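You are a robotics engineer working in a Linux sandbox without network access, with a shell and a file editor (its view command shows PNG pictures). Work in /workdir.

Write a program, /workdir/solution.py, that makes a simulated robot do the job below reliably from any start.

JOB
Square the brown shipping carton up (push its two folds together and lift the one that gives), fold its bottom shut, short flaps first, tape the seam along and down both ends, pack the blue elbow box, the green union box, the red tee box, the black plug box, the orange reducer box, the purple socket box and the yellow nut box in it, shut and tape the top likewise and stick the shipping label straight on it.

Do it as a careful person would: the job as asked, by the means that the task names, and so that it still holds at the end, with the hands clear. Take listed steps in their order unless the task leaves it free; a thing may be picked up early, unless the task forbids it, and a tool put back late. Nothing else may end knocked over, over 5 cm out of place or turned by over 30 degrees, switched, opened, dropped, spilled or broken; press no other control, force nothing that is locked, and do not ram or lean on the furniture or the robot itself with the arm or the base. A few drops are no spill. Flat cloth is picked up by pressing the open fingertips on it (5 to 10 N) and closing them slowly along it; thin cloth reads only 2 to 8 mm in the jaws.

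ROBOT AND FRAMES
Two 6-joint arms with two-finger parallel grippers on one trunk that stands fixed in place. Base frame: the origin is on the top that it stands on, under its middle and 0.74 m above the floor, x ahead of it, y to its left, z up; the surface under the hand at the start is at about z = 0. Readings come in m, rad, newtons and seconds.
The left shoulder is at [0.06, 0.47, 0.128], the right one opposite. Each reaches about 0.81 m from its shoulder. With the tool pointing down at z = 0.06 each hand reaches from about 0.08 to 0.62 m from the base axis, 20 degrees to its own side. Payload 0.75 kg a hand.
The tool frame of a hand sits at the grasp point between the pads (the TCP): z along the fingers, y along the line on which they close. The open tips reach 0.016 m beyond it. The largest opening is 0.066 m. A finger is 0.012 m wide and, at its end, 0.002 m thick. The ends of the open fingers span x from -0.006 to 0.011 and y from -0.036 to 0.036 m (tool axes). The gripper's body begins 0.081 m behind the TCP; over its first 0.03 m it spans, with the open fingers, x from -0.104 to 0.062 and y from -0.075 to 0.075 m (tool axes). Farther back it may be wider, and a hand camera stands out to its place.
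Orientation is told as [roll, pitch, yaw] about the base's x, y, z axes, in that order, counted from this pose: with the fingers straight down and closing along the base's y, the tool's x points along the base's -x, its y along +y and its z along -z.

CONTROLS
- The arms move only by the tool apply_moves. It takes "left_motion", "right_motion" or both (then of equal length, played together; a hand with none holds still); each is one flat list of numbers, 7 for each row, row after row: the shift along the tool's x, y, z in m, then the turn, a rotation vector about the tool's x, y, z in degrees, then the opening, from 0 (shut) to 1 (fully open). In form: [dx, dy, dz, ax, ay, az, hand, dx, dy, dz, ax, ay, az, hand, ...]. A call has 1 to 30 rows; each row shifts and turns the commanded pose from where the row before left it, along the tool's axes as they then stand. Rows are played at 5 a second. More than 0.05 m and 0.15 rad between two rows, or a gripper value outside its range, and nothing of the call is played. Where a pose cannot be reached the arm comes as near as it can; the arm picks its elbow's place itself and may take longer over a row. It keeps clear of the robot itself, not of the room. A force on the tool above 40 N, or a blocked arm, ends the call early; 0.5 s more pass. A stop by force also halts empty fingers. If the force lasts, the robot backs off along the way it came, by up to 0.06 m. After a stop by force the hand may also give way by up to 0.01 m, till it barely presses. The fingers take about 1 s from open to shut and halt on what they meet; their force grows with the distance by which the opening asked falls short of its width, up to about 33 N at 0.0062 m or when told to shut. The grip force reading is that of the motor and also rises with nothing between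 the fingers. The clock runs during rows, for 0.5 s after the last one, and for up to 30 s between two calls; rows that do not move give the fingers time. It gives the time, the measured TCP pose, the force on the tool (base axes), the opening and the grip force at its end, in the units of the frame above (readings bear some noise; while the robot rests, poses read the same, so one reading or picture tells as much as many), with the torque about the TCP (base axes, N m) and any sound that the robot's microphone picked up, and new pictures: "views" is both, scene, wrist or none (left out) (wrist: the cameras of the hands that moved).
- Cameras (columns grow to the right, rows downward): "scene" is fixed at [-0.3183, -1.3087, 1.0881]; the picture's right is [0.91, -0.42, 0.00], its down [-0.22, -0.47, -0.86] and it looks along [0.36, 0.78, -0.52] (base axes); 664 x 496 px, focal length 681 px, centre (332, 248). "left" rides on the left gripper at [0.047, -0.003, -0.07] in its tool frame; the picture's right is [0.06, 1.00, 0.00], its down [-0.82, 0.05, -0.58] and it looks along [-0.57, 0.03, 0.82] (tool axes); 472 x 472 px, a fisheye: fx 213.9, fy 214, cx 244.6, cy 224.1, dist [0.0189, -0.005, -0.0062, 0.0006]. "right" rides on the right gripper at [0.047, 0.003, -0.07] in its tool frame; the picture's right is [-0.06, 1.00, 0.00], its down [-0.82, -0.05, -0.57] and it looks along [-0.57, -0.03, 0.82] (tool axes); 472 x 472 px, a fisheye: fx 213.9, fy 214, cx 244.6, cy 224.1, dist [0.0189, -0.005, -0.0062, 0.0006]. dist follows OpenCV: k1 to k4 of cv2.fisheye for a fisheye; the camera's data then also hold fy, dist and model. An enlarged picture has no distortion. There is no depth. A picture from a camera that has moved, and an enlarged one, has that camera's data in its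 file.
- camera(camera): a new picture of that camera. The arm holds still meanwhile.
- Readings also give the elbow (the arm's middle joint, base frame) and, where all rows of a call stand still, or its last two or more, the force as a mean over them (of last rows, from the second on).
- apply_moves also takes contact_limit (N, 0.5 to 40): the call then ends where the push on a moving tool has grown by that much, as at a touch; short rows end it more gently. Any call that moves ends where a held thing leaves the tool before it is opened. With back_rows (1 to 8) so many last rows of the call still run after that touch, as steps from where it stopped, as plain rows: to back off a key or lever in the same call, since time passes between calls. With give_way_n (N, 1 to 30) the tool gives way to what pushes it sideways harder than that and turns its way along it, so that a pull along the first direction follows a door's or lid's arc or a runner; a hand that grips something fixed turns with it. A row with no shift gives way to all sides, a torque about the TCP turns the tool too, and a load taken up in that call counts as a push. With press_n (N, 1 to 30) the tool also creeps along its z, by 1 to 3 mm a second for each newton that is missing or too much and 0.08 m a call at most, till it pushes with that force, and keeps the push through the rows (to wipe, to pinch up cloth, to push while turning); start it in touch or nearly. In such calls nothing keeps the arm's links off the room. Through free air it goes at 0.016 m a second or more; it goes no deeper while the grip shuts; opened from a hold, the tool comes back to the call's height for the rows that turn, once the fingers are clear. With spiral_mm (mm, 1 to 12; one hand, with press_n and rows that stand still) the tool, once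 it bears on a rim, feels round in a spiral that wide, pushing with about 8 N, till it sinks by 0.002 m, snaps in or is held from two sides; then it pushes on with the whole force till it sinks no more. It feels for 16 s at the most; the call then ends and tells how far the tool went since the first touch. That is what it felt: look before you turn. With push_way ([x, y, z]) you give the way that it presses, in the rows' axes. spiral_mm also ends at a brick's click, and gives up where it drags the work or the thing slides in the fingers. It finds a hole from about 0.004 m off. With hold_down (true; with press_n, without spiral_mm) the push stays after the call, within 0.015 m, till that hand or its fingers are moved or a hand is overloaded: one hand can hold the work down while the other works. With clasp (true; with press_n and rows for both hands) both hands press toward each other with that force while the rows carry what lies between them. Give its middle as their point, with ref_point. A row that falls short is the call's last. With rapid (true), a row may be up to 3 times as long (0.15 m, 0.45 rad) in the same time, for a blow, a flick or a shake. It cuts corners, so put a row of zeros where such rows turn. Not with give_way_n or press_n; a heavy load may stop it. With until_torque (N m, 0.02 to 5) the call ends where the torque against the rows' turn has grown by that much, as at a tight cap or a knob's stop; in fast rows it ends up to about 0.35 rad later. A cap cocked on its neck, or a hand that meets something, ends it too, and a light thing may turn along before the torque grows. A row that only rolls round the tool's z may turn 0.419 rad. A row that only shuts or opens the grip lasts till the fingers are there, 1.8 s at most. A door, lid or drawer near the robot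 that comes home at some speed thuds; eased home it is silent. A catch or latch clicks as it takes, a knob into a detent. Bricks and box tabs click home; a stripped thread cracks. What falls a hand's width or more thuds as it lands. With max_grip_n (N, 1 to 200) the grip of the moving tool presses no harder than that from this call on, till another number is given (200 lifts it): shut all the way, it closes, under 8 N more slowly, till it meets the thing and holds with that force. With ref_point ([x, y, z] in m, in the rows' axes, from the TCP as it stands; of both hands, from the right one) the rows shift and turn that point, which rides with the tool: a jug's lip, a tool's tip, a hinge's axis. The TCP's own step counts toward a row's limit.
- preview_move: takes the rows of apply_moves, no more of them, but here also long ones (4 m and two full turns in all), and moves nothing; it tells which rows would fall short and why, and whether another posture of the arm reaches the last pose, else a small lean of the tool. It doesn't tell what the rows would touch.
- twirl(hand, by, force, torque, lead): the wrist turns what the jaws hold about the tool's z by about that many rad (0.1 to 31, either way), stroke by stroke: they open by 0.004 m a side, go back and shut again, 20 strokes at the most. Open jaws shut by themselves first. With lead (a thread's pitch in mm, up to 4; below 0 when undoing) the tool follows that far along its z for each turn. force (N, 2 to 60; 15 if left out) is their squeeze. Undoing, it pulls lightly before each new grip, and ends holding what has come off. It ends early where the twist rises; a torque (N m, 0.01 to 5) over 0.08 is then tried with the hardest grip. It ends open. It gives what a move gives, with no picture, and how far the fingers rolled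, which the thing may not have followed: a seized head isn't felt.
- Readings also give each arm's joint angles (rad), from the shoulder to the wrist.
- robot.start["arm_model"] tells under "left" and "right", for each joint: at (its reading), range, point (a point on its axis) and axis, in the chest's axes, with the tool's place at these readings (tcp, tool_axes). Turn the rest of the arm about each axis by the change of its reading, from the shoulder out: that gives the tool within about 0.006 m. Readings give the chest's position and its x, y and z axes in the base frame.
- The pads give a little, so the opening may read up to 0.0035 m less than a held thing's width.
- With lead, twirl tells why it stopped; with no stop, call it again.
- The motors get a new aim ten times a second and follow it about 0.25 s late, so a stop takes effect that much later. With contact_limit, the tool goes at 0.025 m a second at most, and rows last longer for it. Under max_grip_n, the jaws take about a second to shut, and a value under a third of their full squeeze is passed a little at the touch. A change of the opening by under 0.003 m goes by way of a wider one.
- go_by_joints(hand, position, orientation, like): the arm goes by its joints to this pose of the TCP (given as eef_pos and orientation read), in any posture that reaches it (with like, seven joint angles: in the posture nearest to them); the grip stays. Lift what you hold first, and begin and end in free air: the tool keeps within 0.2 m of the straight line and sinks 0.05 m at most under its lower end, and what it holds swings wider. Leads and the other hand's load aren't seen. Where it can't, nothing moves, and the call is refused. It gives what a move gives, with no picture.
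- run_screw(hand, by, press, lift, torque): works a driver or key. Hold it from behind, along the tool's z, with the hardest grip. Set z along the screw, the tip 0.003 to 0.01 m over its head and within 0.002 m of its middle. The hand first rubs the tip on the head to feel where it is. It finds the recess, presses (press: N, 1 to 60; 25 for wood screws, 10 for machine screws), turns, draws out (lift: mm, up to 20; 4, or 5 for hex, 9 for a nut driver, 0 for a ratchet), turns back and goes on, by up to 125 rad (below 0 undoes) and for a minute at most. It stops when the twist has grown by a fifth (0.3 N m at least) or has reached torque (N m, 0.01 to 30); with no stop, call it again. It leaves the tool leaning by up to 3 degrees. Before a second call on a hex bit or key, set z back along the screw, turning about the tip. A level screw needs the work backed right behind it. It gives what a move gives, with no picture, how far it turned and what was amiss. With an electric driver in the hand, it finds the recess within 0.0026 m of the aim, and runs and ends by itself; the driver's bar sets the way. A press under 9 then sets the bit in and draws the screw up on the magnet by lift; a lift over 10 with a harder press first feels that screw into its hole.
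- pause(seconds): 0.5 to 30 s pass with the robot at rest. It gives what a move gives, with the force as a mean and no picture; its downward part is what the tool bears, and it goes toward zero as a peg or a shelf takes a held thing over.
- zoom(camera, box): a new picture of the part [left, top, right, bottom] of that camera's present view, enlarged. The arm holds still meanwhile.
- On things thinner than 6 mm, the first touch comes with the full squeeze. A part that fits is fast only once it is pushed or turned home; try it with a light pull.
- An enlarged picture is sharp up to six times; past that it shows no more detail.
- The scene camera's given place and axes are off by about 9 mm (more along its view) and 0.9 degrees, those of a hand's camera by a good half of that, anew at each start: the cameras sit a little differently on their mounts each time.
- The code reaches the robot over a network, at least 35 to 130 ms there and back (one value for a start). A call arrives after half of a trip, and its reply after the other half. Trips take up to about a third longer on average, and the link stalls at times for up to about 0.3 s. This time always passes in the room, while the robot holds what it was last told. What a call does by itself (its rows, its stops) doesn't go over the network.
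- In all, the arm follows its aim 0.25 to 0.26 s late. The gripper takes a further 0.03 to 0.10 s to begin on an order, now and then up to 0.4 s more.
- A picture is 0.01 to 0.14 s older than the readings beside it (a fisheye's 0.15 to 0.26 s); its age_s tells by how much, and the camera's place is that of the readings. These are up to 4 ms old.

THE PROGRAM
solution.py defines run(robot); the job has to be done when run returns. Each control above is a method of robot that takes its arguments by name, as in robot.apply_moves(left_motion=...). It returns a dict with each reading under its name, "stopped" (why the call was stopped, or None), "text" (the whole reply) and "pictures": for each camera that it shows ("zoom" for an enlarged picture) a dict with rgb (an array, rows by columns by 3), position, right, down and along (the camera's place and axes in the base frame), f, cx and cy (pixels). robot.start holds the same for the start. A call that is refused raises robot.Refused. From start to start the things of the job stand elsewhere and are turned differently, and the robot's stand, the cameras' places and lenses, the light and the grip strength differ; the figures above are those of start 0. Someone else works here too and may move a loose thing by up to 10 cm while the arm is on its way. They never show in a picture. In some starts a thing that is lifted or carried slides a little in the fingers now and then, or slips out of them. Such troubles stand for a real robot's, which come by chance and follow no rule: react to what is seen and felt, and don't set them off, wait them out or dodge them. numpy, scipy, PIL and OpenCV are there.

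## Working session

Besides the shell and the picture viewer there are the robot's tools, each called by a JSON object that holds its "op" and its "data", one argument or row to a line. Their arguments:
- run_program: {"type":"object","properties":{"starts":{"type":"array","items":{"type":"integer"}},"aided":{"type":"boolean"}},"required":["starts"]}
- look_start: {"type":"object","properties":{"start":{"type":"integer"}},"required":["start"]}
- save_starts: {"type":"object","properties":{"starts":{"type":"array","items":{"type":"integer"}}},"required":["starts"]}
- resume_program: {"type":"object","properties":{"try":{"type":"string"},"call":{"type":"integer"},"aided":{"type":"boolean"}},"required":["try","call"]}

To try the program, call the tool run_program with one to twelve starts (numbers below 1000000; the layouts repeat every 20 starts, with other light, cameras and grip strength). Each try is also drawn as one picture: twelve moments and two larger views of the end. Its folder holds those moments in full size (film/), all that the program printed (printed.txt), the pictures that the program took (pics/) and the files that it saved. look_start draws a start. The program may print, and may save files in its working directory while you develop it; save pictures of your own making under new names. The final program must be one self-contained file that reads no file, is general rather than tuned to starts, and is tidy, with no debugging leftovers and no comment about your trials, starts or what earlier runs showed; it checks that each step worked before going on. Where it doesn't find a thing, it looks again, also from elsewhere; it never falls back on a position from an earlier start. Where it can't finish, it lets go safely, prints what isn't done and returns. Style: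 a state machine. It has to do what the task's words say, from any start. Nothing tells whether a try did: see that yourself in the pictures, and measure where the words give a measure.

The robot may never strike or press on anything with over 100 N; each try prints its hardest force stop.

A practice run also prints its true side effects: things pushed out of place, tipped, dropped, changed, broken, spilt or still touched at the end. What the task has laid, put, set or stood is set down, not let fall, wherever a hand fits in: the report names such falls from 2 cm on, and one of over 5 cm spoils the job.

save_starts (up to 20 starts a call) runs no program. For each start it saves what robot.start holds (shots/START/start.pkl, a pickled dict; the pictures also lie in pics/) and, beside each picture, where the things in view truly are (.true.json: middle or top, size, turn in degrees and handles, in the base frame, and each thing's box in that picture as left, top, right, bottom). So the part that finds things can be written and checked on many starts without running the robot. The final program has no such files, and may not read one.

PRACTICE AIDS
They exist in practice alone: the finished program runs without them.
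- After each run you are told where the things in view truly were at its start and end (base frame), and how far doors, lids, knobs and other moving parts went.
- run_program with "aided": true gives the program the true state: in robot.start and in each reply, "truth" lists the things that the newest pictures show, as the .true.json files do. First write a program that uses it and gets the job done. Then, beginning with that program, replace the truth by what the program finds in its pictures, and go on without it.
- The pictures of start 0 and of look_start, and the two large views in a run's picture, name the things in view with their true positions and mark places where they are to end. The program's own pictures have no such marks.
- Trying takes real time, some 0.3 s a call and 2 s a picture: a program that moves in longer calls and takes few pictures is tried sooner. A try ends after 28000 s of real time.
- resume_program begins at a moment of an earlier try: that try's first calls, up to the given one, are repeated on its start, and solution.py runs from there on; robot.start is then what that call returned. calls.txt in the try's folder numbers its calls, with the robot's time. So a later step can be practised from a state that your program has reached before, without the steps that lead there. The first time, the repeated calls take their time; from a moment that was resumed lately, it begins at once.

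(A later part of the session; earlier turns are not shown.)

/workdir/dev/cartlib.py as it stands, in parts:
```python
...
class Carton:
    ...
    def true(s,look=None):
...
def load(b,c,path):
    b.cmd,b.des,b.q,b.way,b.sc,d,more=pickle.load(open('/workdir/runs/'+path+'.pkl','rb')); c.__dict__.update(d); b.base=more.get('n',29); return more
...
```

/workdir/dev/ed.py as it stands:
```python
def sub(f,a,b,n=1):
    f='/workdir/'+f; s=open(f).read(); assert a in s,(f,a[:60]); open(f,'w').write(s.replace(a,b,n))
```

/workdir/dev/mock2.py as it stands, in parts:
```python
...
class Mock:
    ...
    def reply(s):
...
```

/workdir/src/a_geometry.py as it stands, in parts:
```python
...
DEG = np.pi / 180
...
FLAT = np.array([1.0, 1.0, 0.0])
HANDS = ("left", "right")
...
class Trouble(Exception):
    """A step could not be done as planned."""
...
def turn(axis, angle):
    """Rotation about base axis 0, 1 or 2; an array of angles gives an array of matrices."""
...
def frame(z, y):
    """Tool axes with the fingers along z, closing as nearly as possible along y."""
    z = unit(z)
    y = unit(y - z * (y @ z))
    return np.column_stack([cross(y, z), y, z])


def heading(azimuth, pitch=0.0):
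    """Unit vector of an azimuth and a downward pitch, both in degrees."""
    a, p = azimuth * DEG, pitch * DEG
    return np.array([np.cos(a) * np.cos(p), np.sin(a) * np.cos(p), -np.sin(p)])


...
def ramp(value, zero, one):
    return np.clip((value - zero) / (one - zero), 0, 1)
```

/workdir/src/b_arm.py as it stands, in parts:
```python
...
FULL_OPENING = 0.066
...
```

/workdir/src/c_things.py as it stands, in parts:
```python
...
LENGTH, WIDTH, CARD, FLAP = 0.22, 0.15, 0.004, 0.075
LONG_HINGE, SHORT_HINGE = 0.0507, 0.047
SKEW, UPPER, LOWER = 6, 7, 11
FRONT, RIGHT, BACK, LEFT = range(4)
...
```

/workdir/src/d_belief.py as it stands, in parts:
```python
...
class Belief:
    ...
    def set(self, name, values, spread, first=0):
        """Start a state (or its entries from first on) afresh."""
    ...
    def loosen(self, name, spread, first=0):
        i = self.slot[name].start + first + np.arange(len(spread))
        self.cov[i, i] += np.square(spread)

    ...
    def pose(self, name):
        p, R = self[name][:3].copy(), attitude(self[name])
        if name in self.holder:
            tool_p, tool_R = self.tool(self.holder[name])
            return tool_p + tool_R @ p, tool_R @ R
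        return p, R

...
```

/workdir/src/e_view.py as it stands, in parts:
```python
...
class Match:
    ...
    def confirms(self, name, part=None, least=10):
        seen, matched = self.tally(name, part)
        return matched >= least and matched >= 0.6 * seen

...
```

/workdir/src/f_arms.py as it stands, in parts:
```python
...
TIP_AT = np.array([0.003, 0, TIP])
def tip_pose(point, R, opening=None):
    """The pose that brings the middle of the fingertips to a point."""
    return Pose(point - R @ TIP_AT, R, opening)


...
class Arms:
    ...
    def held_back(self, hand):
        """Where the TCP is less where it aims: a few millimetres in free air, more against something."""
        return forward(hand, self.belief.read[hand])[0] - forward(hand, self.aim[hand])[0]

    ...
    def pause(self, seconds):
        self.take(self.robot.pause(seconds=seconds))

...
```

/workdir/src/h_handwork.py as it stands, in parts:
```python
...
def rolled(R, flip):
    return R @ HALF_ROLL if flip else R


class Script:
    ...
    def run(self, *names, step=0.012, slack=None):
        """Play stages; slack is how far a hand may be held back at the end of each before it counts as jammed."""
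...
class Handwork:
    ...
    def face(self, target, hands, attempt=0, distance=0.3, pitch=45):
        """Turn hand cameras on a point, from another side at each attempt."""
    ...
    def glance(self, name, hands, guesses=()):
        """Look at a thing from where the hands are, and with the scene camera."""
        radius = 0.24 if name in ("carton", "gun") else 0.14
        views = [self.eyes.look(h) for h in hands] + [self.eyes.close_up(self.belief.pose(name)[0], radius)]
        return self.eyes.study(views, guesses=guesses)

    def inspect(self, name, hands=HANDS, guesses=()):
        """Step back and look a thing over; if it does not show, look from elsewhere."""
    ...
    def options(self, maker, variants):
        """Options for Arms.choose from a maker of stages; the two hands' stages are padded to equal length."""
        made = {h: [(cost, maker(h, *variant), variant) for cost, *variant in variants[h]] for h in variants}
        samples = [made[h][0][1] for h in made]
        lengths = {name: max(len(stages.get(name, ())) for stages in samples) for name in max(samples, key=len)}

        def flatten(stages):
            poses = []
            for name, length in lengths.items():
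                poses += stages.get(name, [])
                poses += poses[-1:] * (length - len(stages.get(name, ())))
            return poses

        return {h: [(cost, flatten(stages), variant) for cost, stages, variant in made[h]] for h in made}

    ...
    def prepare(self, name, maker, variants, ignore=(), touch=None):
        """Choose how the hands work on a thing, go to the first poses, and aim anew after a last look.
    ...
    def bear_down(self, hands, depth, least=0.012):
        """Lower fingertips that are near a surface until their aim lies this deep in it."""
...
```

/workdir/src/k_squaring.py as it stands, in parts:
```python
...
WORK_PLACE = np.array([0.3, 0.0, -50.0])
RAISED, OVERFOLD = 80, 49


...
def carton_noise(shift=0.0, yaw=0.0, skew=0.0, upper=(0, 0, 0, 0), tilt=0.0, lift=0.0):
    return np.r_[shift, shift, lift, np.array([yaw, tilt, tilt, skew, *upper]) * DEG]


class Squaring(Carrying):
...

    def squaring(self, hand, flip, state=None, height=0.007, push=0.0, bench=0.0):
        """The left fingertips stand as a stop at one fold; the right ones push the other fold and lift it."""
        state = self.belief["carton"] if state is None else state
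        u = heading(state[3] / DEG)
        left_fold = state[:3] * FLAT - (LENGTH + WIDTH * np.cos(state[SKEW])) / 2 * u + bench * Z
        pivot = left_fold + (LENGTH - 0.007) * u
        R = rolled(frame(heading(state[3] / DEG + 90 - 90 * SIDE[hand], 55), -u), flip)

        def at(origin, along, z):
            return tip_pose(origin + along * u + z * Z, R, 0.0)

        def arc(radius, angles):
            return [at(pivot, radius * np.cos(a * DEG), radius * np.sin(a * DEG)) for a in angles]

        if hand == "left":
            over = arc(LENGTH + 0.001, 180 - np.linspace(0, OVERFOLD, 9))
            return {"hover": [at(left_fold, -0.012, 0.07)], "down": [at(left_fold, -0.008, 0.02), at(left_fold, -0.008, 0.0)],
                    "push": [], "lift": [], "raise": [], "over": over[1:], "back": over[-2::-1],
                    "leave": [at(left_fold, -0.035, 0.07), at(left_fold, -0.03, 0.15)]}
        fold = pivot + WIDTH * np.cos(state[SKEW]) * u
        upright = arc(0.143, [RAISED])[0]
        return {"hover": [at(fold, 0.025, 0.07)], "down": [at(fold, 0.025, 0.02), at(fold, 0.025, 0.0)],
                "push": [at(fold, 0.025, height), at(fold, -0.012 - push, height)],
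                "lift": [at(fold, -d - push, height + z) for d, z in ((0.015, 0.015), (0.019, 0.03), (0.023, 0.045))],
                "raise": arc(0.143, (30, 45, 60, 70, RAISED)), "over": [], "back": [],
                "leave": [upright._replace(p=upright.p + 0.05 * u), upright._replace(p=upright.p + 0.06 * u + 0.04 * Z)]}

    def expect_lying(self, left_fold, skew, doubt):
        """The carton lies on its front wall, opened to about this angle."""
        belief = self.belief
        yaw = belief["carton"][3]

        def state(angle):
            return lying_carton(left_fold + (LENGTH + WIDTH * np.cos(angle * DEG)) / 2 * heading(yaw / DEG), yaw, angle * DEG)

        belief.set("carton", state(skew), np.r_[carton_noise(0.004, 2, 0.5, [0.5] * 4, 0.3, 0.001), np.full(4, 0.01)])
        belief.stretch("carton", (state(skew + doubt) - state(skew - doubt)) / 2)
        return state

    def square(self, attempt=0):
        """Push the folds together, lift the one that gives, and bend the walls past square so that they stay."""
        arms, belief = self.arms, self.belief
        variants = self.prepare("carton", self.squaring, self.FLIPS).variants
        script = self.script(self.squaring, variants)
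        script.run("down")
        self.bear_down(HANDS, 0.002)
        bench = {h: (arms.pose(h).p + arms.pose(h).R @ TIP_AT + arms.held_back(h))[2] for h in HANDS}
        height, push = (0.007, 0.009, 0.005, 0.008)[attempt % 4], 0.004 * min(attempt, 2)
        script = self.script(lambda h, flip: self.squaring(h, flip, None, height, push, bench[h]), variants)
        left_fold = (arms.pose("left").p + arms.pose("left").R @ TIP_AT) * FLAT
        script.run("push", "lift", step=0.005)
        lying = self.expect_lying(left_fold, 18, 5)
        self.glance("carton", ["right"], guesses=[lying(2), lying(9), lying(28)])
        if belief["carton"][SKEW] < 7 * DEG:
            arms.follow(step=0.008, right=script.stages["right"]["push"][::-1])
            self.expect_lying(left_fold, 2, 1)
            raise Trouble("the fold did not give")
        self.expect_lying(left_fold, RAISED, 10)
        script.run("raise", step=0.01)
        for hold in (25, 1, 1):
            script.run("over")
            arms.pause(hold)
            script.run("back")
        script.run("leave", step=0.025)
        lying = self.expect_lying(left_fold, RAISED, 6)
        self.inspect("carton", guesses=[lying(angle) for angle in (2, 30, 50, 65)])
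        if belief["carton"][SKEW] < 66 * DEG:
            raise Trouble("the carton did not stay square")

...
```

```bash
cd /workdir; cat > tmp/p1.py <<'EOF'
import sys; sys.path.insert(0,'dev')
from ed import sub
f='src/k_squaring.py'
sub(f,'height=0.007, push=0.0, bench=0.0):','height=0.008, push=0.012, bench=0.0):')
sub(f,'''                    "push": [], "lift": [], "raise": [], "over": over[1:], "back": over[-2::-1],
                    "leave": [at(left_fold, -0.035, 0.07), at(left_fold, -0.03, 0.15)]}''','''                    "over": over[1:], "back": over[-2::-1], "leave": [at(left_fold, -0.035, 0.07), at(left_fold, -0.03, 0.15)]}''')
s=open(f).read()
a=s.index('        upright = arc(0.143, [RAISED])[0]'); b=s.index('    def expect_lying')
s=s[:a]+'''        upright = arc(0.143, [RAISED])[0]
        pressed = height + WRIST_YIELD * push
        return {"hover": [at(fold, 0.025, 0.07)], "down": [at(fold, 0.025, 0.02), at(fold, 0.025, 0.0)],
                "meet": [at(fold, 0.025, height + 0.003), at(fold, 0.025, height), at(fold, 0.001, height)],
                "push": [at(fold, -push, pressed)],
                "lift": [at(fold, -push - d, pressed + z) for d, z in ((0.001, 0.012), (0.003, 0.028), (0.006, 0.04))],
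                "undo": [at(fold, -0.002, height + 0.01), at(fold, 0.007, height + 0.002), at(fold, 0.025, height + 0.002)],
                "raise": arc(0.143, (30, 45, 60, 70)), "brace": [upright], "over": [], "back": [],
                "away": [upright._replace(p=upright.p + 0.05 * u)],
                "leave": [upright._replace(p=upright.p + 0.06 * u + 0.04 * Z)]}

'''+s[b:]
a=s.index('    def square(self'); b=s.index('        lying = self.expect_lying(left_fold, RAISED, 6)')
s=s[:a]+'''    def pop(self, variants, bench, left_fold):
        """Push the folds together and lift the right one, with the fingertips at one height after another."""
        flat = self.belief["carton"].copy()
        for height in (0.008, 0.0062, 0.0097, 0.0045):
            push = 0.012
            for stages in (("meet", "push"), ("push",), ("push",)):
                script = self.script(lambda h, flip: self.squaring(h, flip, flat, height, push, bench[h]), variants)
                script.run(*stages, step=0.005)
                lacking = POP_FORCE - self.arms.reply["right_contact_force"] @ heading(flat[3] / DEG)
                if lacking < 2 or push >= 0.028:
                    break
                push = min(0.028, push + lacking / 1000)
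            script.run("lift", step=0.005)
            lying = self.expect_lying(left_fold, 18, 5)
            self.glance("carton", ["right"], guesses=[lying(2), lying(9), lying(28)])
            if self.belief["carton"][SKEW] > 7 * DEG:
                return script
            script.run("undo", step=0.008)
            self.expect_lying(left_fold, 2, 1)
        raise Trouble("the fold did not give")

    def square(self):
        """Push the folds together, lift the one that gives, and bend the walls past square so that they stay."""
        arms, belief = self.arms, self.belief
        script = self.prepare("carton", self.squaring, self.FLIPS)
        script.run("down")
        self.bear_down(HANDS, 0.002)
        bench = {h: (arms.pose(h).p + arms.pose(h).R @ TIP_AT + arms.held_back(h))[2] for h in HANDS}
        left_fold = (arms.pose("left").p + arms.pose("left").R @ TIP_AT) * FLAT
        script = self.pop(script.variants, bench, left_fold)
        self.expect_lying(left_fold, RAISED, 10)
        script.run("raise", step=0.01)
        for hold in (0.5, 30, 0.5):
            script.run("brace", "over")
            arms.pause(hold)
            script.run("back", "away")
        script.run("leave", step=0.025)
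'''+s[b:]
s=s.replace('RAISED, OVERFOLD = 80, 49','RAISED, OVERFOLD = 80, 49\nPOP_FORCE, WRIST_YIELD = 23.0, 0.45')
open(f,'w').write(s)
# stage lengths: order of the longest list, all names
sub('src/h_handwork.py','for name in max(samples, key=len)}','for name in max(samples, key=len)}')
EOF
python3 tmp/p1.py
cat > src/l_flaps.py <<'EOF'
# ---------------------------------------------------------------- folding the flaps

END, HALF = (LENGTH + CARD) / 2, (WIDTH + CARD) / 2
OWN_LONG = {"left": BACK, "right": FRONT}
UPPER_FLAPS = [("carton", 4 + flap) for flap in range(4)]
CREASED, TUCKED, SPRUNG_BACK, SPLAYED = 46, 86, 51, -47


def swung(fold, radius, offset):
    """How far inward and up from its hinge a point lies that is offset toward a folded flap's outer face."""
    s, c = np.sin(fold * DEG), np.cos(fold * DEG)
    return radius * s - offset * c, radius * c + offset * s


class Site:
    """A hand's frame at the standing carton: s runs along the seam, w across it, z up from the carton's middle.

    The right hand's frame is turned half round, so each hand has its own short flap at -s and its own long one at +w.
    """

    def __init__(self, state, hand):
        self.middle, self.R = state[:3].copy(), turn(2, state[3] + (hand == "right") * np.pi)

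    def point(self, s, w, z):
        return self.middle + self.R @ [s, w, z]

    def top(self, s, w, height=0.0):
        """A point over the shut flaps."""
        return self.point(s, w, LONG_HINGE + CARD / 2 + height)

    def axes(self, azimuth, pitch, roll=0.0):
        return self.R @ turn(2, azimuth * DEG) @ turn(1, pitch * DEG) @ turn(0, roll * DEG) @ frame(X, Y)

    def by_short(self, inward, up, w):
        return self.point(inward - END, w, SHORT_HINGE + 0.001 + up)

    def by_long(self, inward, up, s):
        return self.point(s, HALF - inward, LONG_HINGE + up)


class Folding(Squaring):
    def site(self, hand):
        return Site(self.belief["carton"], hand)

    def folds(self):
        """The folds of the upper long and short flaps, in degrees."""
        upper = self.belief["carton"][UPPER:LOWER] / DEG
        return upper[[FRONT, BACK]], upper[[RIGHT, LEFT]]

    def expect_flaps(self, long=None, short=None, doubt=6, shift=0.005):
        """The flaps are about to be worked on and should end at these folds."""
        self.eyes.doubts = [self.belief["carton"].copy()]
        self.belief.loosen("carton", carton_noise(shift, 500 * shift, 400 * shift))
        for flap, fold in enumerate((long, short) * 2):
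            if fold is not None:
                self.belief.set("carton", [fold * DEG], [doubt * DEG], first=UPPER + flap)

    def review(self, hands=HANDS):
        """Look at the carton from where the hands have left it, and from farther off if that is not enough."""
        if not self.glance("carton", hands).confirms("carton"):
            self.inspect("carton", hands)

    def creasing(self, hand, flip, azimuth, pitch):
        site = self.site(hand)
        R = site.axes(azimuth, pitch, 180 * flip)
        w = -np.clip((90 - self.belief["carton"][SKEW] / DEG) * 0.002, -0.012, 0.012)
        first = min(0, self.folds()[1].min())

        def at(fold, offset=0.005, radius=0.058):
            return tip_pose(site.by_short(*swung(fold, radius, offset), w), R, 0.0)

        return {"hover": [at(first, 0.03, 0.083)], "meet": [at(first, 0.02)],
                "fold": [at(fold) for fold in (first, 15, 30, 45, 60)], "press": [at(75), at(92)],
                "leave": [at(70), at(45), at(10, 0.012, 0.08), at(-10, 0.025, 0.11)]}

    def crease_short(self):
        """Fold both short flaps down once; that makes them supple and squares the walls."""
        variants = [(abs(azimuth + 8) / 100 + abs(pitch - 45) / 60, flip, azimuth, pitch)
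                    for flip in (0, 1) for azimuth in (0, -10, -20) for pitch in (45, 52)]
        script = self.prepare("carton", self.creasing, dict.fromkeys(HANDS, variants), UPPER_FLAPS)
        self.expect_flaps(short=CREASED)
        script.run("meet", "fold", "press", step=0.01, slack=0.022)
        script.run("leave", step=0.018)
        self.review()

    def bending(self, hand, flip, azimuth, pitch, goal):
        site = self.site(hand)
        R = site.axes(azimuth, pitch, 180 * flip)
        first = self.belief["carton"][UPPER + OWN_LONG[hand]] / DEG
        way = 1 if goal > self.folds()[0].mean() else -1
        s = -0.03 * ramp(max(first, goal), 10, 40)
        beside = min(HALF, swung(first, FLAP, 0)[0] - 0.025 * way)
        rest = goal - way * min(45, 0.5 * abs(goal) + 22)

        def at(fold, radius=0.057):
            return tip_pose(site.by_long(*swung(fold, radius, 0.004 * way), s), R, 0.0)

        def level(inward, up):
            return tip_pose(site.by_long(inward, up, s), R, 0.0)

        return {"hover": [level(beside, 0.11)], "meet": [level(beside, swung(first, 0.057, 0.004 * way)[1])],
                "bend": [at(fold) for fold in np.linspace(first, goal, 8)],
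                "leave": [at((goal + rest) / 2), at(rest), level(swung(rest, FLAP, 0)[0] - 0.012 * way, 0.12)]}

    def bend_long(self, goal, rest, hold=0.5):
        """Push both long flaps, outward or inward, to a fold from which they spring back to rest."""
        variants = [(abs(azimuth + 19) / 100 + abs(pitch - 55) / 60, flip, azimuth, pitch, goal)
                    for flip in (0, 1) for azimuth in (-19, -8, -30) for pitch in (55, 48, 62)]
        script = self.prepare("carton", self.bending, dict.fromkeys(HANDS, variants), UPPER_FLAPS)
        self.expect_flaps(long=rest)
        script.run("meet", "bend", step=0.01, slack=0.025)
        self.arms.pause(hold)
        script.run("leave", step=0.016)
        self.review()

    def shutting(self, hand, flip, azimuth, pitch):
        """The open fingers straddle a long flap. The inner one holds the short flap down while the outer one
        starts the long flap over it; then the inner one swings out round the long flap's edge."""
        site = self.site(hand)
        leaning = min(0, self.belief["carton"][UPPER + OWN_LONG[hand]])
        w, rolled_by = HALF - max(0.014, 0.028 + FLAP * np.sin(leaning)), 52

        def finger(point, which, roll, opening):
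            R = site.axes(azimuth, pitch, roll)
            return tip_pose(point + which * (opening / 2 + 0.0015) * R[:, 1], rolled(R, flip), opening)

        def inner(fold, w):
            return finger(site.by_short(*swung(fold, 0.055, 0.004), w), 1, rolled_by, FULL_OPENING)

        reach = (FULL_OPENING + 0.003) * site.axes(azimuth, pitch, rolled_by)[:, 1] @ site.R
        s = 0.055 - END + reach[0]

        def outer(fold, roll, opening, radius=0.044):
            return finger(site.by_long(*swung(fold, radius, 0.003), s), -1, roll, opening)

        return {"hover": [finger(site.by_short(-0.012, 0.066, w), 1, rolled_by, FULL_OPENING)],
                "short": [inner(fold, w) for fold in (35, 50, 65, 80, 97)],
                "start": [inner(97, HALF - 0.028 - reach[1])],
                "swing": [outer(*step) for step in ((42, 35, 0.046), (43, 15, 0.038), (44, -5, 0.035), (46, -25, 0.038),
                                                    (49, -42, 0.042), (53, -55, 0.042))],
                "close": [outer(53, -55, opening) for opening in (0.028, 0.014, 0.0, 0.0)],
                "long": [outer(fold, roll, 0.0) for fold, roll in ((62, -38), (76, -25), (90, -15), (101, -15))],
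                "leave": [outer(70, -15, 0.0), outer(45, -15, 0.0), outer(10, -15, 0.0, 0.1)]}

    def shut(self):
        variants = [(abs(azimuth) / 40 + abs(pitch - 38) / 30, flip, azimuth, pitch)
                    for flip in (0, 1) for azimuth in (0, -6, 6) for pitch in (38, 43, 34)]
        script = self.prepare("carton", self.shutting, dict.fromkeys(HANDS, variants), UPPER_FLAPS)
        self.expect_flaps(long=SPRUNG_BACK, short=TUCKED, shift=0.007)
        script.run("hover", "short", step=0.01, slack=0.022)
        script.run("start", step=0.006, slack=0.025)
        script.run("swing", "close", "long", step=0.012, slack=0.03)
        self.arms.pause(15)
        script.run("leave", step=0.016)
        self.review()

    def fold_next(self, round_):
        """Do whatever the upper flaps need next. Tells whether they lie shut as far as they will without tape."""
        long, short = self.folds()
        if short.min() > 70 and long.min() > 42:
            return True
        if short.min() > 70 and long.min() > 25:
            self.bend_long(100, SPRUNG_BACK, hold=25)
        elif long.max() > 4:
            self.bend_long(-22, -4)
        elif long.min() < -12:
            self.bend_long(12 + 2 * round_, -5)
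        elif short.min() < 35:
            self.crease_short()
        else:
            self.shut()
        return False


EOF
cat dev/gunlib.py | cut -c1-260; cat dev/e22.py | cut -c1-260
```

```text
ROLLER=np.array([0.1415,-0.0495,0]); GRIP=np.array([-0.05,-0.017,0])
def gunpose(g,Gexp):
    from scipy.optimize import least_squares
    h=np.array(g['handles'][0])-g['centre']
    def res(w):
        G=rv(w)@Gexp
        ext=np.abs(G[2])@np.array(g['size'])
        return [*((G@[-0.093,-0.017,0]-h)/0.0005),(np.degrees(np.arccos(G[2,2]))-g['tilt'])/0.3,(ext-(g['foot_top_z'][1]-g['foot_top_z'][0]))/0.0005,
            np.hypot(G[0,0],G[1,0])*np.sin(np.arctan2(G[1,0],G[0,0])-g['yaw']*D)/0.005,*(w/0.3),w@Gexp[:,0]/0.02]
    return np.array(g['centre']),rv(least_squares(res,np.zeros(3)).x)@Gexp
class Gun:
    def __init__(s,b): s.b=b; s.Rt=R0.copy(); s.t=R0.T@(ROLLER-GRIP)
    def true(s):
        g=s.b.truth().get('red tape gun'); p,R=s.b.pose('right')
        c,G=gunpose(g,R@s.Rt); return c+G@ROLLER,G
    def learn(s):
        P,G=s.true(); p,R=s.b.pose('right'); s.Rt=R.T@G; s.t=R.T@(P-p)
    def at(s,P,G):
        R=G@s.Rt.T; return (np.asarray(P)-R@s.t,R)
    def log(s,tag,U):
        b=s.b
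        try: P,G=s.true(); x=(P.round(4),np.degrees(rlog(G@U.T)).round(1))
        except Exception: x=None
        b.say(tag,'#%d'%b.r._n,x,(b.err('right')*1000).round(),b.last['right_width'],b.last['right_contact_force'],[l for l in b.last['text'].split('\n') if 'sound' in l or 'hear' in l],[n for n in b.truth() if 'tape' in n and 'gun' not in n])
    def pick(s,yawfix=-5,g=None):
        b=s.b; g=g or b.truth(b.r.camera(camera='scene'))['red tape gun']; G=Rz((g['yaw']+yawfix)*D); c=np.array([*g['centre'][:2],0.029])
        R=G@R0; P=c+Rz(g['yaw']*D)@GRIP
        b.hop('right',P+0.1*Z,R)
        b.mv(right=[(P+0.05*Z,R,0.7),(P,R,0.7),(P,R,0),(P,R,0)])
        b.mv(right=[(P+0.03*Z,R),(P+0.1*Z,Rx(35*D)@Ry(10*D)@R)],step=0.02)
U=np.column_stack([-Z,[1,0,0],[0,-1,0]])

def Ut(t,fwd=0): return rv(np.cross(Z,t)*fwd*D)@np.column_stack([-Z,-t,np.cross(Z,t)])
def holdpose(m,e1,s,f,dz=0,r=0.055,pitch=40,zh=0.1777):
    w,z=arcpt(f,r,0.003); R=frame(e1*np.cos(pitch*D)-Z*np.sin(pitch*D),np.cross(Z,e1))
    return (tip(m+(s-0.112)*e1+(zh+z+dz+0.004)*Z,R),R,min(1,(2*(0.077-w)-0.003)/0.066))
def glog(b,c,g,tag):
    c.true(); m=c.mid()*[1,1,0]; e1=unit(c.R[:,0]*[1,1,0]); e2=np.cross(Z,e1)
    try: P,G=g.true(); x='s%.0f w%.0f z%.0f'%((P-m)@e1*1000,(P-m)@e2*1000,P[2]*1000),np.degrees(np.array([e1,e2,Z])@rlog(G@Ut(-e1).T)).round()
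    except Exception: x=None
    T=b.truth()
    b.say(tag,'#%d'%b.r._n,(c.mid()*1000).round(),'u%.0f'%np.degrees(np.arctan2(e1[1],e1[0])),[c.flap.get(k) for k in ('front bottom','back bottom')],x,'r',(b.err('right')*1000).round(),'w%.1f'%(b.last['right_width']*1000),'l',(b.err('left')*1000).round(),[l f

def lookat(C,P,up=Z):
    a=unit(np.asarray(P)-C); y=unit(np.cross(a,up)); dn=np.cross(a,y); z=0.82*a-0.57*dn; R=frame(z,y)
    return np.asarray(C)-R@[0.047,0,-0.07],R
def pickB(b,g,centre,yaw,lam=25):
    G=Rz(yaw*D); grip=np.array([-0.053,-0.017,0]); P=np.array([*centre[:2],0.029])+G@grip; R=G@Ry(lam*D)@R0@FLIP
    q=ik('right',P,R); q[5]=np.clip(q[5],-2.99,2.99); sg=np.sign(q[5]); R1=fk('right',q)[1]; b.say('pick q',q,np.degrees(rlog(R1@R.T)))
    g.Rt=R.T@G; g.t=R.T@G@(ROLLER-grip); R=R1
    b.mv(right=[(None,None,0.7)]); b.hop('right',P-0.1*R[:,2],R,q)
    b.mv(right=[(P-0.04*R[:,2],R,0.7),(P,R,0.7),(P,R,0),(P,R,0)]); LOAD['right']=0.35
    Rr=max((rv(G[:,0]*k*40*D)@Ry(8*D)@R for k in (1,-1)),key=lambda M:margin(ik('right',P+0.06*Z,M,q))*(sg*ik('right',P+0.06*Z,M,q)[5]>0))
    g.way=[(P+0.15*Z,Rr),(P+0.06*Z,Rr),(P+0.004*Z,R)]; g.qup=ik('right',*g.way[0],q)
    b.mv(right=g.way[::-1],step=0.015)
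def stroke(b,c,g,top):
    m=c.mid()*[1,1,0]; e1=unit(c.R[:,0]*[1,1,0]); e2=np.cross(Z,e1); t=-e1; zt=top+0.012
    def go(*P,step=0.008):
        b.mv(right=[g.at(m+s*e1+(zt+z)*Z,Ut(t,f)) for s,z,f in P],step=step,turn=0.07); glog(b,c,g,P[-1])
    b.hop2('right',*g.at(m+0.19*e1+(zt+0.06)*Z,Ut(t)),np.array([0.6,0,2,0,-0.7,0])); b.say(b.q['right'])
    H=lambda f,dz=0:holdpose(m,e1,0.11,f,dz,pitch=60,zh=top-0.002)
    b.mv(left=[(None,None,1)]); b.hop('left',*H(51,0.05)[:2])
    b.mv(left=[H(51,0.01),H(51),H(70),H(90),H(90,-0.012)],step=0.008); c.log('held','scene'); glog(b,c,g,'hover'); g.learn()
    go((0.16,0,0),(0.15,-0.052,0),step=0.02); g.learn(); save(b,c,'pre',g=(g.Rt,g.t,g.way,g.qup))
    go((0.126,-0.052,0),(0.104,-0.052,0)); go((0.106,-0.02,0)); go((0.112,-0.006,0)); go((0.112,0.003,0),(0.10,0,0),(0.075,-0.012,0)); b.zm(m+0.1*e1+(top-0.03)*Z,0.1)
    b.mv(left=[H(90,0.02),H(90,0.05)],step=0.02)
    A=m+0.02*e1+0.058*e2+top*Z; R=frame(aim(-100,45),e1); mg,F,q=best('left',[(tip(A+0.06*Z+0.04*e2,R),R),(tip(A,R),R)]); R=R@F
    b.hop('left',tip(A+0.06*Z+0.06*e2,R),R,q); b.mv(left=[(None,None,0)])
    go((-0.08,-0.012,0))
    b.mv(left=[(tip(A+0.02*Z,R),),(tip(A-0.014*Z,R),)],step=0.012); c.log('anchor','scene'); save(b,c,'anchor',g=(g.Rt,g.t,g.way,g.qup))
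    go((-0.105,-0.012,15)); go((-0.114,-0.008,35)); go((-0.116,-0.012,50)); go((-0.114,-0.03,58)); go((-0.112,-0.07,58))
    for f in (50,42,34,26):
        go((-0.112,-0.07,f))
        if 'snap' in b.last['text']: break
    go((-0.16,-0.06,40),(-0.16,0.04,20),(-0.05,0.1,0),step=0.02)
    b.mv(left=[(tip(A+0.06*Z,R),)]); b.hop('left',*lookat(np.array([0.3,0.28,0.28]),m-0.114*e1+(top-0.13)*Z))
    cam=b.r.camera(camera='left')['pictures']['left']; zoom_at(b,'left',cam,m-0.114*e1+(top-0.02)*Z,0.1)
def putback(b,g):
    b.hop2('right',*g.way[0],g.qup); b.mv(right=g.way[1:],step=0.015); LOAD['right']=0; p,R=g.way[-1]
    b.mv(right=[(p-0.004*Z,),(None,None,0.7),(None,None,0.7),(p-0.1*R[:,2],)],step=0.02); b.hop('right',np.array([0.3,-0.36,0.25]),R0)
def run(robot):
    b=Bot2(robot); c=Carton(b); more=load(b,c,'045_start4/anchor'); g=Gun(b); g.Rt,g.t,g.way,g.qup=more['g']; LOAD['right']=0.35; c.log('','scene'); top=0.1797
    m=c.mid()*[1,1,0]; e1=unit(c.R[:,0]*[1,1,0]); e2=np.cross(Z,e1); t=-e1; zt=top+0.012
    def go(*P,step=0.008):
        b.mv(right=[g.at(m+s*e1+(zt+z)*Z,Ut(t,f)) for s,z,f in P],step=step,turn=0.07); glog(b,c,g,P[-1])
    go((-0.105,-0.012,12)); go((-0.12,-0.011,18)); go((-0.127,-0.013,28)); go((-0.125,-0.016,42)); go((-0.116,-0.022,55)); go((-0.11,-0.04,56)); go((-0.11,-0.07,56))
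    for f in (50,42,34,26):
        go((-0.11,-0.07,f))
        if 'snap' in b.last['text']: break
    go((-0.16,-0.06,40),(-0.16,0.04,20),(-0.05,0.1,0),step=0.02)
    b.hop2('right',*g.way[0],g.qup)
    b.mv(left=[(b.des['left'][0]+0.07*Z,)],step=0.015); b.hop('left',*lookat(np.array([0.3,0.28,0.28]),m-0.114*e1+(top-0.13)*Z))
    cam=b.r.camera(camera='left')['pictures']['left']; zoom_at(b,'left',cam,m-0.114*e1+(top-0.02)*Z,0.1)
    putback(b,g); b.zm(c.mid()+0.05*Z,0.15); c.log('end','scene'); save(b,c,'taped')
```

```bash
cd /workdir; cut -c1-330 dev/e29.py dev/e30.py; grep -n "^def \|^class \|^    def " src/e_view.py | cut -c1-130; sed -n '/^COLOURS/,/^$/p;/^class Match/,/^def /p' src/e_view.py
```

```text
def llog(b,tag,P=None,cam='scene'):
    r=b.r.camera(camera='left'); zoom_at(b,'left',r['pictures']['left'],P,0.09); L=b.truth(r).get('shipping label') or b.truth().get('shipping label')
    b.say(tag,'#%d'%b.r._n,L and (L['centre'],L['yaw'],L['tilt'],L['foot_top_z']),(b.err('right')*1000).round(),(b.err('left')*1000).round(),b.last['right_width'],[l for l in b.last['text'].split('\n') if not l.startswith(('left','right','chest','time'))])
def run(robot):
    b=Bot2(robot); c=Carton(b); load(b,c,'055_start4/peeled'); c.log('','scene'); top=0.1797
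    m=c.mid()*[1,1,0]; e1=unit(c.R[:,0]*[1,1,0]); e2=np.cross(Z,e1); az=np.degrees(np.arctan2(-e1[1],-e1[0])); C=m+0.034*e2+top*Z
    R=frame(aim(az-15+3,25),Z)@FLIP; at=lambda s,z:(tip(C+s*e1+z*Z,R),R)
    b.hop2('left',*lookat(np.array([0.45,0.17,0.3]),C-0.08*Z),b.q['left'])
    q=ik('right',*at(0.03,0.12),np.array([0.5,0,1.6,-2,-1.2,0])); b.say(q); p,R1=b.des['right'][:2]
    b.mv(right=[(p+0.08*Z,)]); b.jgo('right',[np.array([1.3,-0.3,1.6,-1.3,0.3,0.5]),np.array([0.6,-0.1,1.5,-1.8,-0.9,0.2]),q]); llog(b,'hover',C+0.04*Z)
    for s,z in ((0.022,0.07),(0.036,0.045),(0.045,0.02),(0.047,0.008)):
        b.mv(right=[at(s,z)],step=0.01); llog(b,z,C+0.02*Z)
    save(b,c,'laid')
    b.mv(right=[(at(0.047,0.016)[0],None,0.25),(None,None,0.25),(None,None,0.25)]); llog(b,'open',C+0.02*Z)
    b.mv(right=[at(0.07,0.018)],step=0.008); llog(b,'back',C+0.02*Z)
    b.mv(right=[at(0.11,0.03)],step=0.008); llog(b,'back',C+0.02*Z)
    b.mv(right=[at(0.11,0.1)]); llog(b,'up',C+0.02*Z); save(b,c,'released')
def llog(b,tag,P=None,cam='scene'):
    r=b.r.camera(camera='left'); zoom_at(b,'left',r['pictures']['left'],P,0.09); L=b.truth(r).get('shipping label') or b.truth().get('shipping label')
    b.say(tag,'#%d'%b.r._n,L and (L['centre'],L['yaw'],L['tilt'],L['foot_top_z']),(b.err('right')*1000).round(),(b.err('left')*1000).round(),b.last['right_width'],[l for l in b.last['text'].split('\n') if not l.startswith(('left','right','chest','time'))])
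def llog(b,tag,P):
    r=b.r.camera(camera='scene'); b.zm(P,0.09); L=b.truth(r).get('shipping label') or b.truth().get('shipping label')
    b.say(tag,'#%d'%b.r._n,L and (L['centre'],L['yaw'],L['tilt'],L['foot_top_z']),(b.err('right')*1000).round(),(b.err('left')*1000).round(),b.last['right_contact_force'],[l for l in b.last['text'].split('\n') if not l.startswith(('left','right','chest','time'))])
def run(robot):
    b=Bot2(robot); c=Carton(b); load(b,c,'056_start4/laid'); c.log('','scene'); top=0.1797
    m=c.mid()*[1,1,0]; e1=unit(c.R[:,0]*[1,1,0]); e2=np.cross(Z,e1); az=np.degrees(np.arctan2(-e1[1],-e1[0])); C=m+0.034*e2+top*Z
    R=frame(aim(az-15+3,25),Z)@FLIP; at=lambda s,z:(tip(C+s*e1+z*Z,R),R)
    RL=frame(aim(az-180-20,60),e2); L=lambda s,z,w=0:(tip(C+s*e1+w*e2+z*Z,RL),RL,0.3)
    b.mv(left=[(None,None,0.3)]); b.hop2('left',*L(-0.045,0.06)[:2],b.q['left'])
    b.mv(left=[L(-0.045,0.02),L(-0.045,-0.006)],step=0.01); llog(b,'far',C)
    b.mv(left=[L(-0.045,0.02),L(-0.005,0.02),L(-0.005,-0.008)],step=0.01); llog(b,'mid',C)
    b.mv(right=[(at(0.047,0.012)[0],None,0.25),(None,None,0.25),(None,None,0.25)]); llog(b,'open',C)
    b.mv(right=[at(0.07,0.012)],step=0.006); llog(b,'back',C)
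    b.mv(right=[at(0.1,0.012)],step=0.008); llog(b,'back',C)
    b.mv(right=[at(0.13,0.06)]); llog(b,'up',C); save(b,c,'released')
    b.mv(left=[L(-0.005,0.025),L(0.04,0.03),L(0.04,-0.006)],step=0.01); llog(b,'near',C)
    b.mv(left=[L(0.04,0.03),L(-0.05,0.1)]); b.hop2('right',np.array([0.3,-0.38,0.3]),frame(aim(40,30),Z)@FLIP,b.q['right']); llog(b,'end',C)
    b.last=b.r.pause(seconds=10); llog(b,'end',C)
12:def likeness(rgb, colour, rim=False):
23:def robot_likeness(rgb):
29:class View:
32:    def __init__(self, picture, camera, belief, balls, white=None):
49:    def find_white(rgb):
58:    def place(self):
68:    def twists(self):
79:    def bend(self, angle):
83:    def pixels(self, points):
91:    def rays(self, pixels):
101:    def shows(self, pixels):
107:    def sample(self, pixels, image=None):
113:def cast(origin, rays, solids):
128:def behind_balls(origin, points, balls):
138:class Outline:
143:    def __init__(self, view, names, only=None):
173:    def points_on(self, index, solid, R, p):
188:    def jacobian(self):
203:    def search(self, window):
228:class Match:
231:    def __init__(self, name=(), part=(), counted=(), matched=()):
235:    def tally(self, name, part=None):
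239:    def confirms(self, name, part=None, least=10):
243:    def denies(self, name, part=None):
247:    def flaws(self, name):
253:def fit_edges(views, names, rounds=4):
295:class ColourMap:
300:    def __init__(self, view, name):
311:    def enlarge(self, cells):
314:    def __getitem__(self, colour):
327:    def filled(like):
334:    def patches(self, colour, height):
344:    def scores(self, state, shifts, turns):
364:def best_by_colour(maps, guesses, reach, swing):
366:    def improve(state, reach, swing, count):
COLOURS = {"card": (33, 8, 0.24, 0.8, 0.05, 1.3), "tape": (30, 10, 0.5, 1.1, 0.15, 1.6),
           "blue": (218, 16, 0.4, 1.1, 0.25, 1.6), "green": (138, 25, 0.32, 1.1, 0.15, 1.6),
           "red": (0, 9, 0.42, 1.1, 0.2, 1.6), "orange": (19.5, 7, 0.5, 1.1, 0.3, 1.6),
           "purple": (261, 18, 0.32, 1.1, 0.2, 1.6), "yellow": (47, 8, 0.5, 1.1, 0.3, 1.6),
           "black": (0, 999, -1, 0.4, -1, 0.42), "slate": (0, 999, -1, 0.55, -1, 0.5),
           "paper": (0, 999, -1, 0.2, 0.75, 9)}

class Match:
    """Which outline points of a fit could be seen, and which of them met an edge in the picture."""

    def __init__(self, name=(), part=(), counted=(), matched=()):
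        self.name, self.part = np.array(name, str), np.array(part, int)
        self.counted, self.matched = np.array(counted, bool), np.array(matched, bool)

    def tally(self, name, part=None):
        own = (self.name == name) & (self.part == (self.part if part is None else part))
        return int(self.counted[own].sum()), int(self.matched[own].sum())

    def confirms(self, name, part=None, least=10):
        seen, matched = self.tally(name, part)
        return matched >= least and matched >= 0.6 * seen

    def denies(self, name, part=None):
        seen, matched = self.tally(name, part)
        return seen >= 14 and matched < 0.45 * seen

    def flaws(self, name):
        """The parts of a thing that are plainly in view and do not fit."""
        return [part for part in np.unique(self.part[self.name == name])
                if self.denies(name, part) and self.tally(name, part)[0] >= 16]


def fit_edges(views, names, rounds=4):
```

```bash
cd /workdir; cut -c1-250 dev/e28.py; for r in 056 057 058; do ls -d runs/${r}_start* | tr '\n' ' '; done; echo; grep -h "far\|mid \|near\|end\|open\|back" runs/057_start4/log.txt 2>/dev/null | cut -c1-150 | head -12; python3 - <<'EOF'
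import json
for t in json.load(open('/workdir/shots/4/pics/000_scene.true.json'))['things']:
    if 'label' in t['name'] or 'gun' in t['name']: print({k:v for k,v in t.items() if k!='box'})
EOF
```

```text
def llog(b,tag,P=None,cam='scene'):
    r=b.r.camera(camera='left'); zoom_at(b,'left',r['pictures']['left'],P,0.09); L=b.truth(r).get('shipping label') or b.truth().get('shipping label')
    b.say(tag,'#%d'%b.r._n,L and (L['centre'],L['yaw'],L['tilt'],L['foot_top_z']),(b.err('right')*1000).round(),(b.err('left')*1000).round(),b.last['right_width'],[l for l in b.last['text'].split('\n') if not l.startswith(('left','right','chest','tim
def run(robot):
    b=Bot2(robot); c=Carton(b); load(b,c,'046_start4/taped'); c.log('','scene')
    d=aim(32,0); E=np.array([0.102,-0.268,0.075])-0.057*d; pt=25; z=aim(17,pt); R=frame(z,Z); G=E+0.016*d
    path=[(tip(G-0.05*d+0.06*Z,R),R),(tip(G-0.035*d,R),R),(tip(G,R),R)]
    R=R@FLIP; q=ik('right',path[0][0],R); b.say(q)
    b.mv(left=[(None,None,1)]); b.hop2('left',*lookat(np.array([0.13,0.04,0.27]),E-0.1*Z),b.q['left'])
    b.mv(right=[(None,None,0.5)]); b.jgo('right',[ik('right',np.array([0.2,-0.36,0.27]),R0),ik('right',tip(G-0.02*d+0.15*Z,R),R,q)])
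    b.mv(right=[(p,R) for p,_ in path[:2]]); llog(b,'pre',E); b.r.camera(camera='right')
    b.mv(right=[(path[2][0],),(None,None,0),(None,None,0)],step=0.01); llog(b,'pinched',E); b.r.camera(camera='right'); save(b,c,'pinched'); assert np.linalg.norm(b.err('right'))<0.015
    for k,(x,h) in enumerate(((-0.005,0.015),(-0.02,0.03),(-0.04,0.05),(-0.04,0.09),(0,0.15))):
        b.mv(right=[(tip(G+x*d+h*Z,R),)],step=0.008); llog(b,k,E+h*Z+0.03*d)
    b.r.camera(camera='right'); save(b,c,'peeled')
runs/056_start4 runs/057_start4 runs/058_start1 runs/058_start12 runs/058_start4 runs/058_start7 
 #2 mid [306 -73 127] u-71/0 v [ 0. -0. -1.] a90 bB90 fB90 lB89 rB89 | l[ 2  1 -2] F[-5  1  0] r[ 0 -1 -1] F[2 0 5] 
far #7 ([0.317, -0.058, 0.191], 28.0, 10, [0.179, 0.203]) [ 1. -2. -4.] [-1. -2. 12.] [-0.9, -0.5, 2.8] []
mid #10 ([0.317, -0.058, 0.191], 28.0, 8, [0.179, 0.203]) [ 1. -2. -4.] [-2. -0. 15.] [-2.5, -2.0, 2.1] []
open #13 ([0.319, -0.067, 0.179], 32.0, 0, [0.179, 0.179]) [-0. -2. -1.] [-2. -1. 14.] [-11.6, -4.7, -1.3] []
back #16 ([0.319, -0.067, 0.179], 32.0, 0, [0.179, 0.179]) [-0.  0. -1.] [-2. -1. 14.] [13.3, 5.6, -1.5] []
back #19 ([0.319, -0.067, 0.179], 32.0, 0, [0.179, 0.179]) [-1. -0. -1.] [-2. -1. 14.] [10.5, 6.2, -2.2] []
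{'name': 'shipping label', 'centre': [0.102, -0.268, 0.075], 'size': [0.076, 0.114, 0.0], 'yaw': -58.0, 'tilt': 0, 'foot_top_z': [0.075, 0.076]}
{'name': 'red tape gun', 'centre': [0.375, -0.471, 0.029], 'size': [0.307, 0.125, 0.058], 'yaw': -7.0, 'tilt': 0, 'foot_top_z': [0.0, 0.058], 'handles': [[0.28, -0.476, 0.029]]}
{'name': 'label feeder', 'centre': [0.124, -0.254, 0.038], 'size': [0.12, 0.118, 0.075], 'yaw': -58.0, 'tilt': 0, 'foot_top_z': [0.0, 0.075]}
```

```bash
cd /workdir; ls runs/055_start4/pics | tr '\n' ' ' | cut -c1-700; echo; ls runs/056_start4/pics | tr '\n' ' ' | cut -c1-300; python3 - <<'EOF'
import cv2,glob,numpy as np
f=sorted(glob.glob('runs/055_start4/pics/*.png')); r=[x for x in f if 'right' in x][-2:]; z=[x for x in f if 'zoom' in x][-1:]; g=[x for x in sorted(glob.glob('runs/056_start4/pics/*.png')) if 'zoom' in x][:1]
ims=[cv2.resize(cv2.imread(x),(330,330)) for x in r+z+g]; cv2.imwrite('tmp/m1.png',np.hstack(ims))
EOF
```

```text
144_scene.json 144_scene.png 145_scene.json 145_scene.png 152_left.json 152_left.png 153_zoom.json 153_zoom.png 154_right.json 154_right.png 156_left.json 156_left.png 157_zoom.json 157_zoom.png 158_right.json 158_right.png 160_left.json 160_left.png 161_zoom.json 161_zoom.png 163_left.json 163_left.png 164_zoom.json 164_zoom.png 166_left.json 166_left.png 167_zoom.json 167_zoom.png 169_left.json 169_left.png 170_zoom.json 170_zoom.png 172_left.json 172_left.png 173_zoom.json 173_zoom.png 174_right.json 174_right.png 

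175_right.json 175_right.png 176_scene.json 176_scene.png 182_left.json 182_left.png 183_zoom.json 183_zoom.png 185_left.json 185_left.png 186_zoom.json 186_zoom.png 188_left.json 188_left.png 189_zoom.json 189_zoom.png 191_left.json 191_left.png 192_zoom.json 192_zoom.png 194_left.json 194_left.png
```

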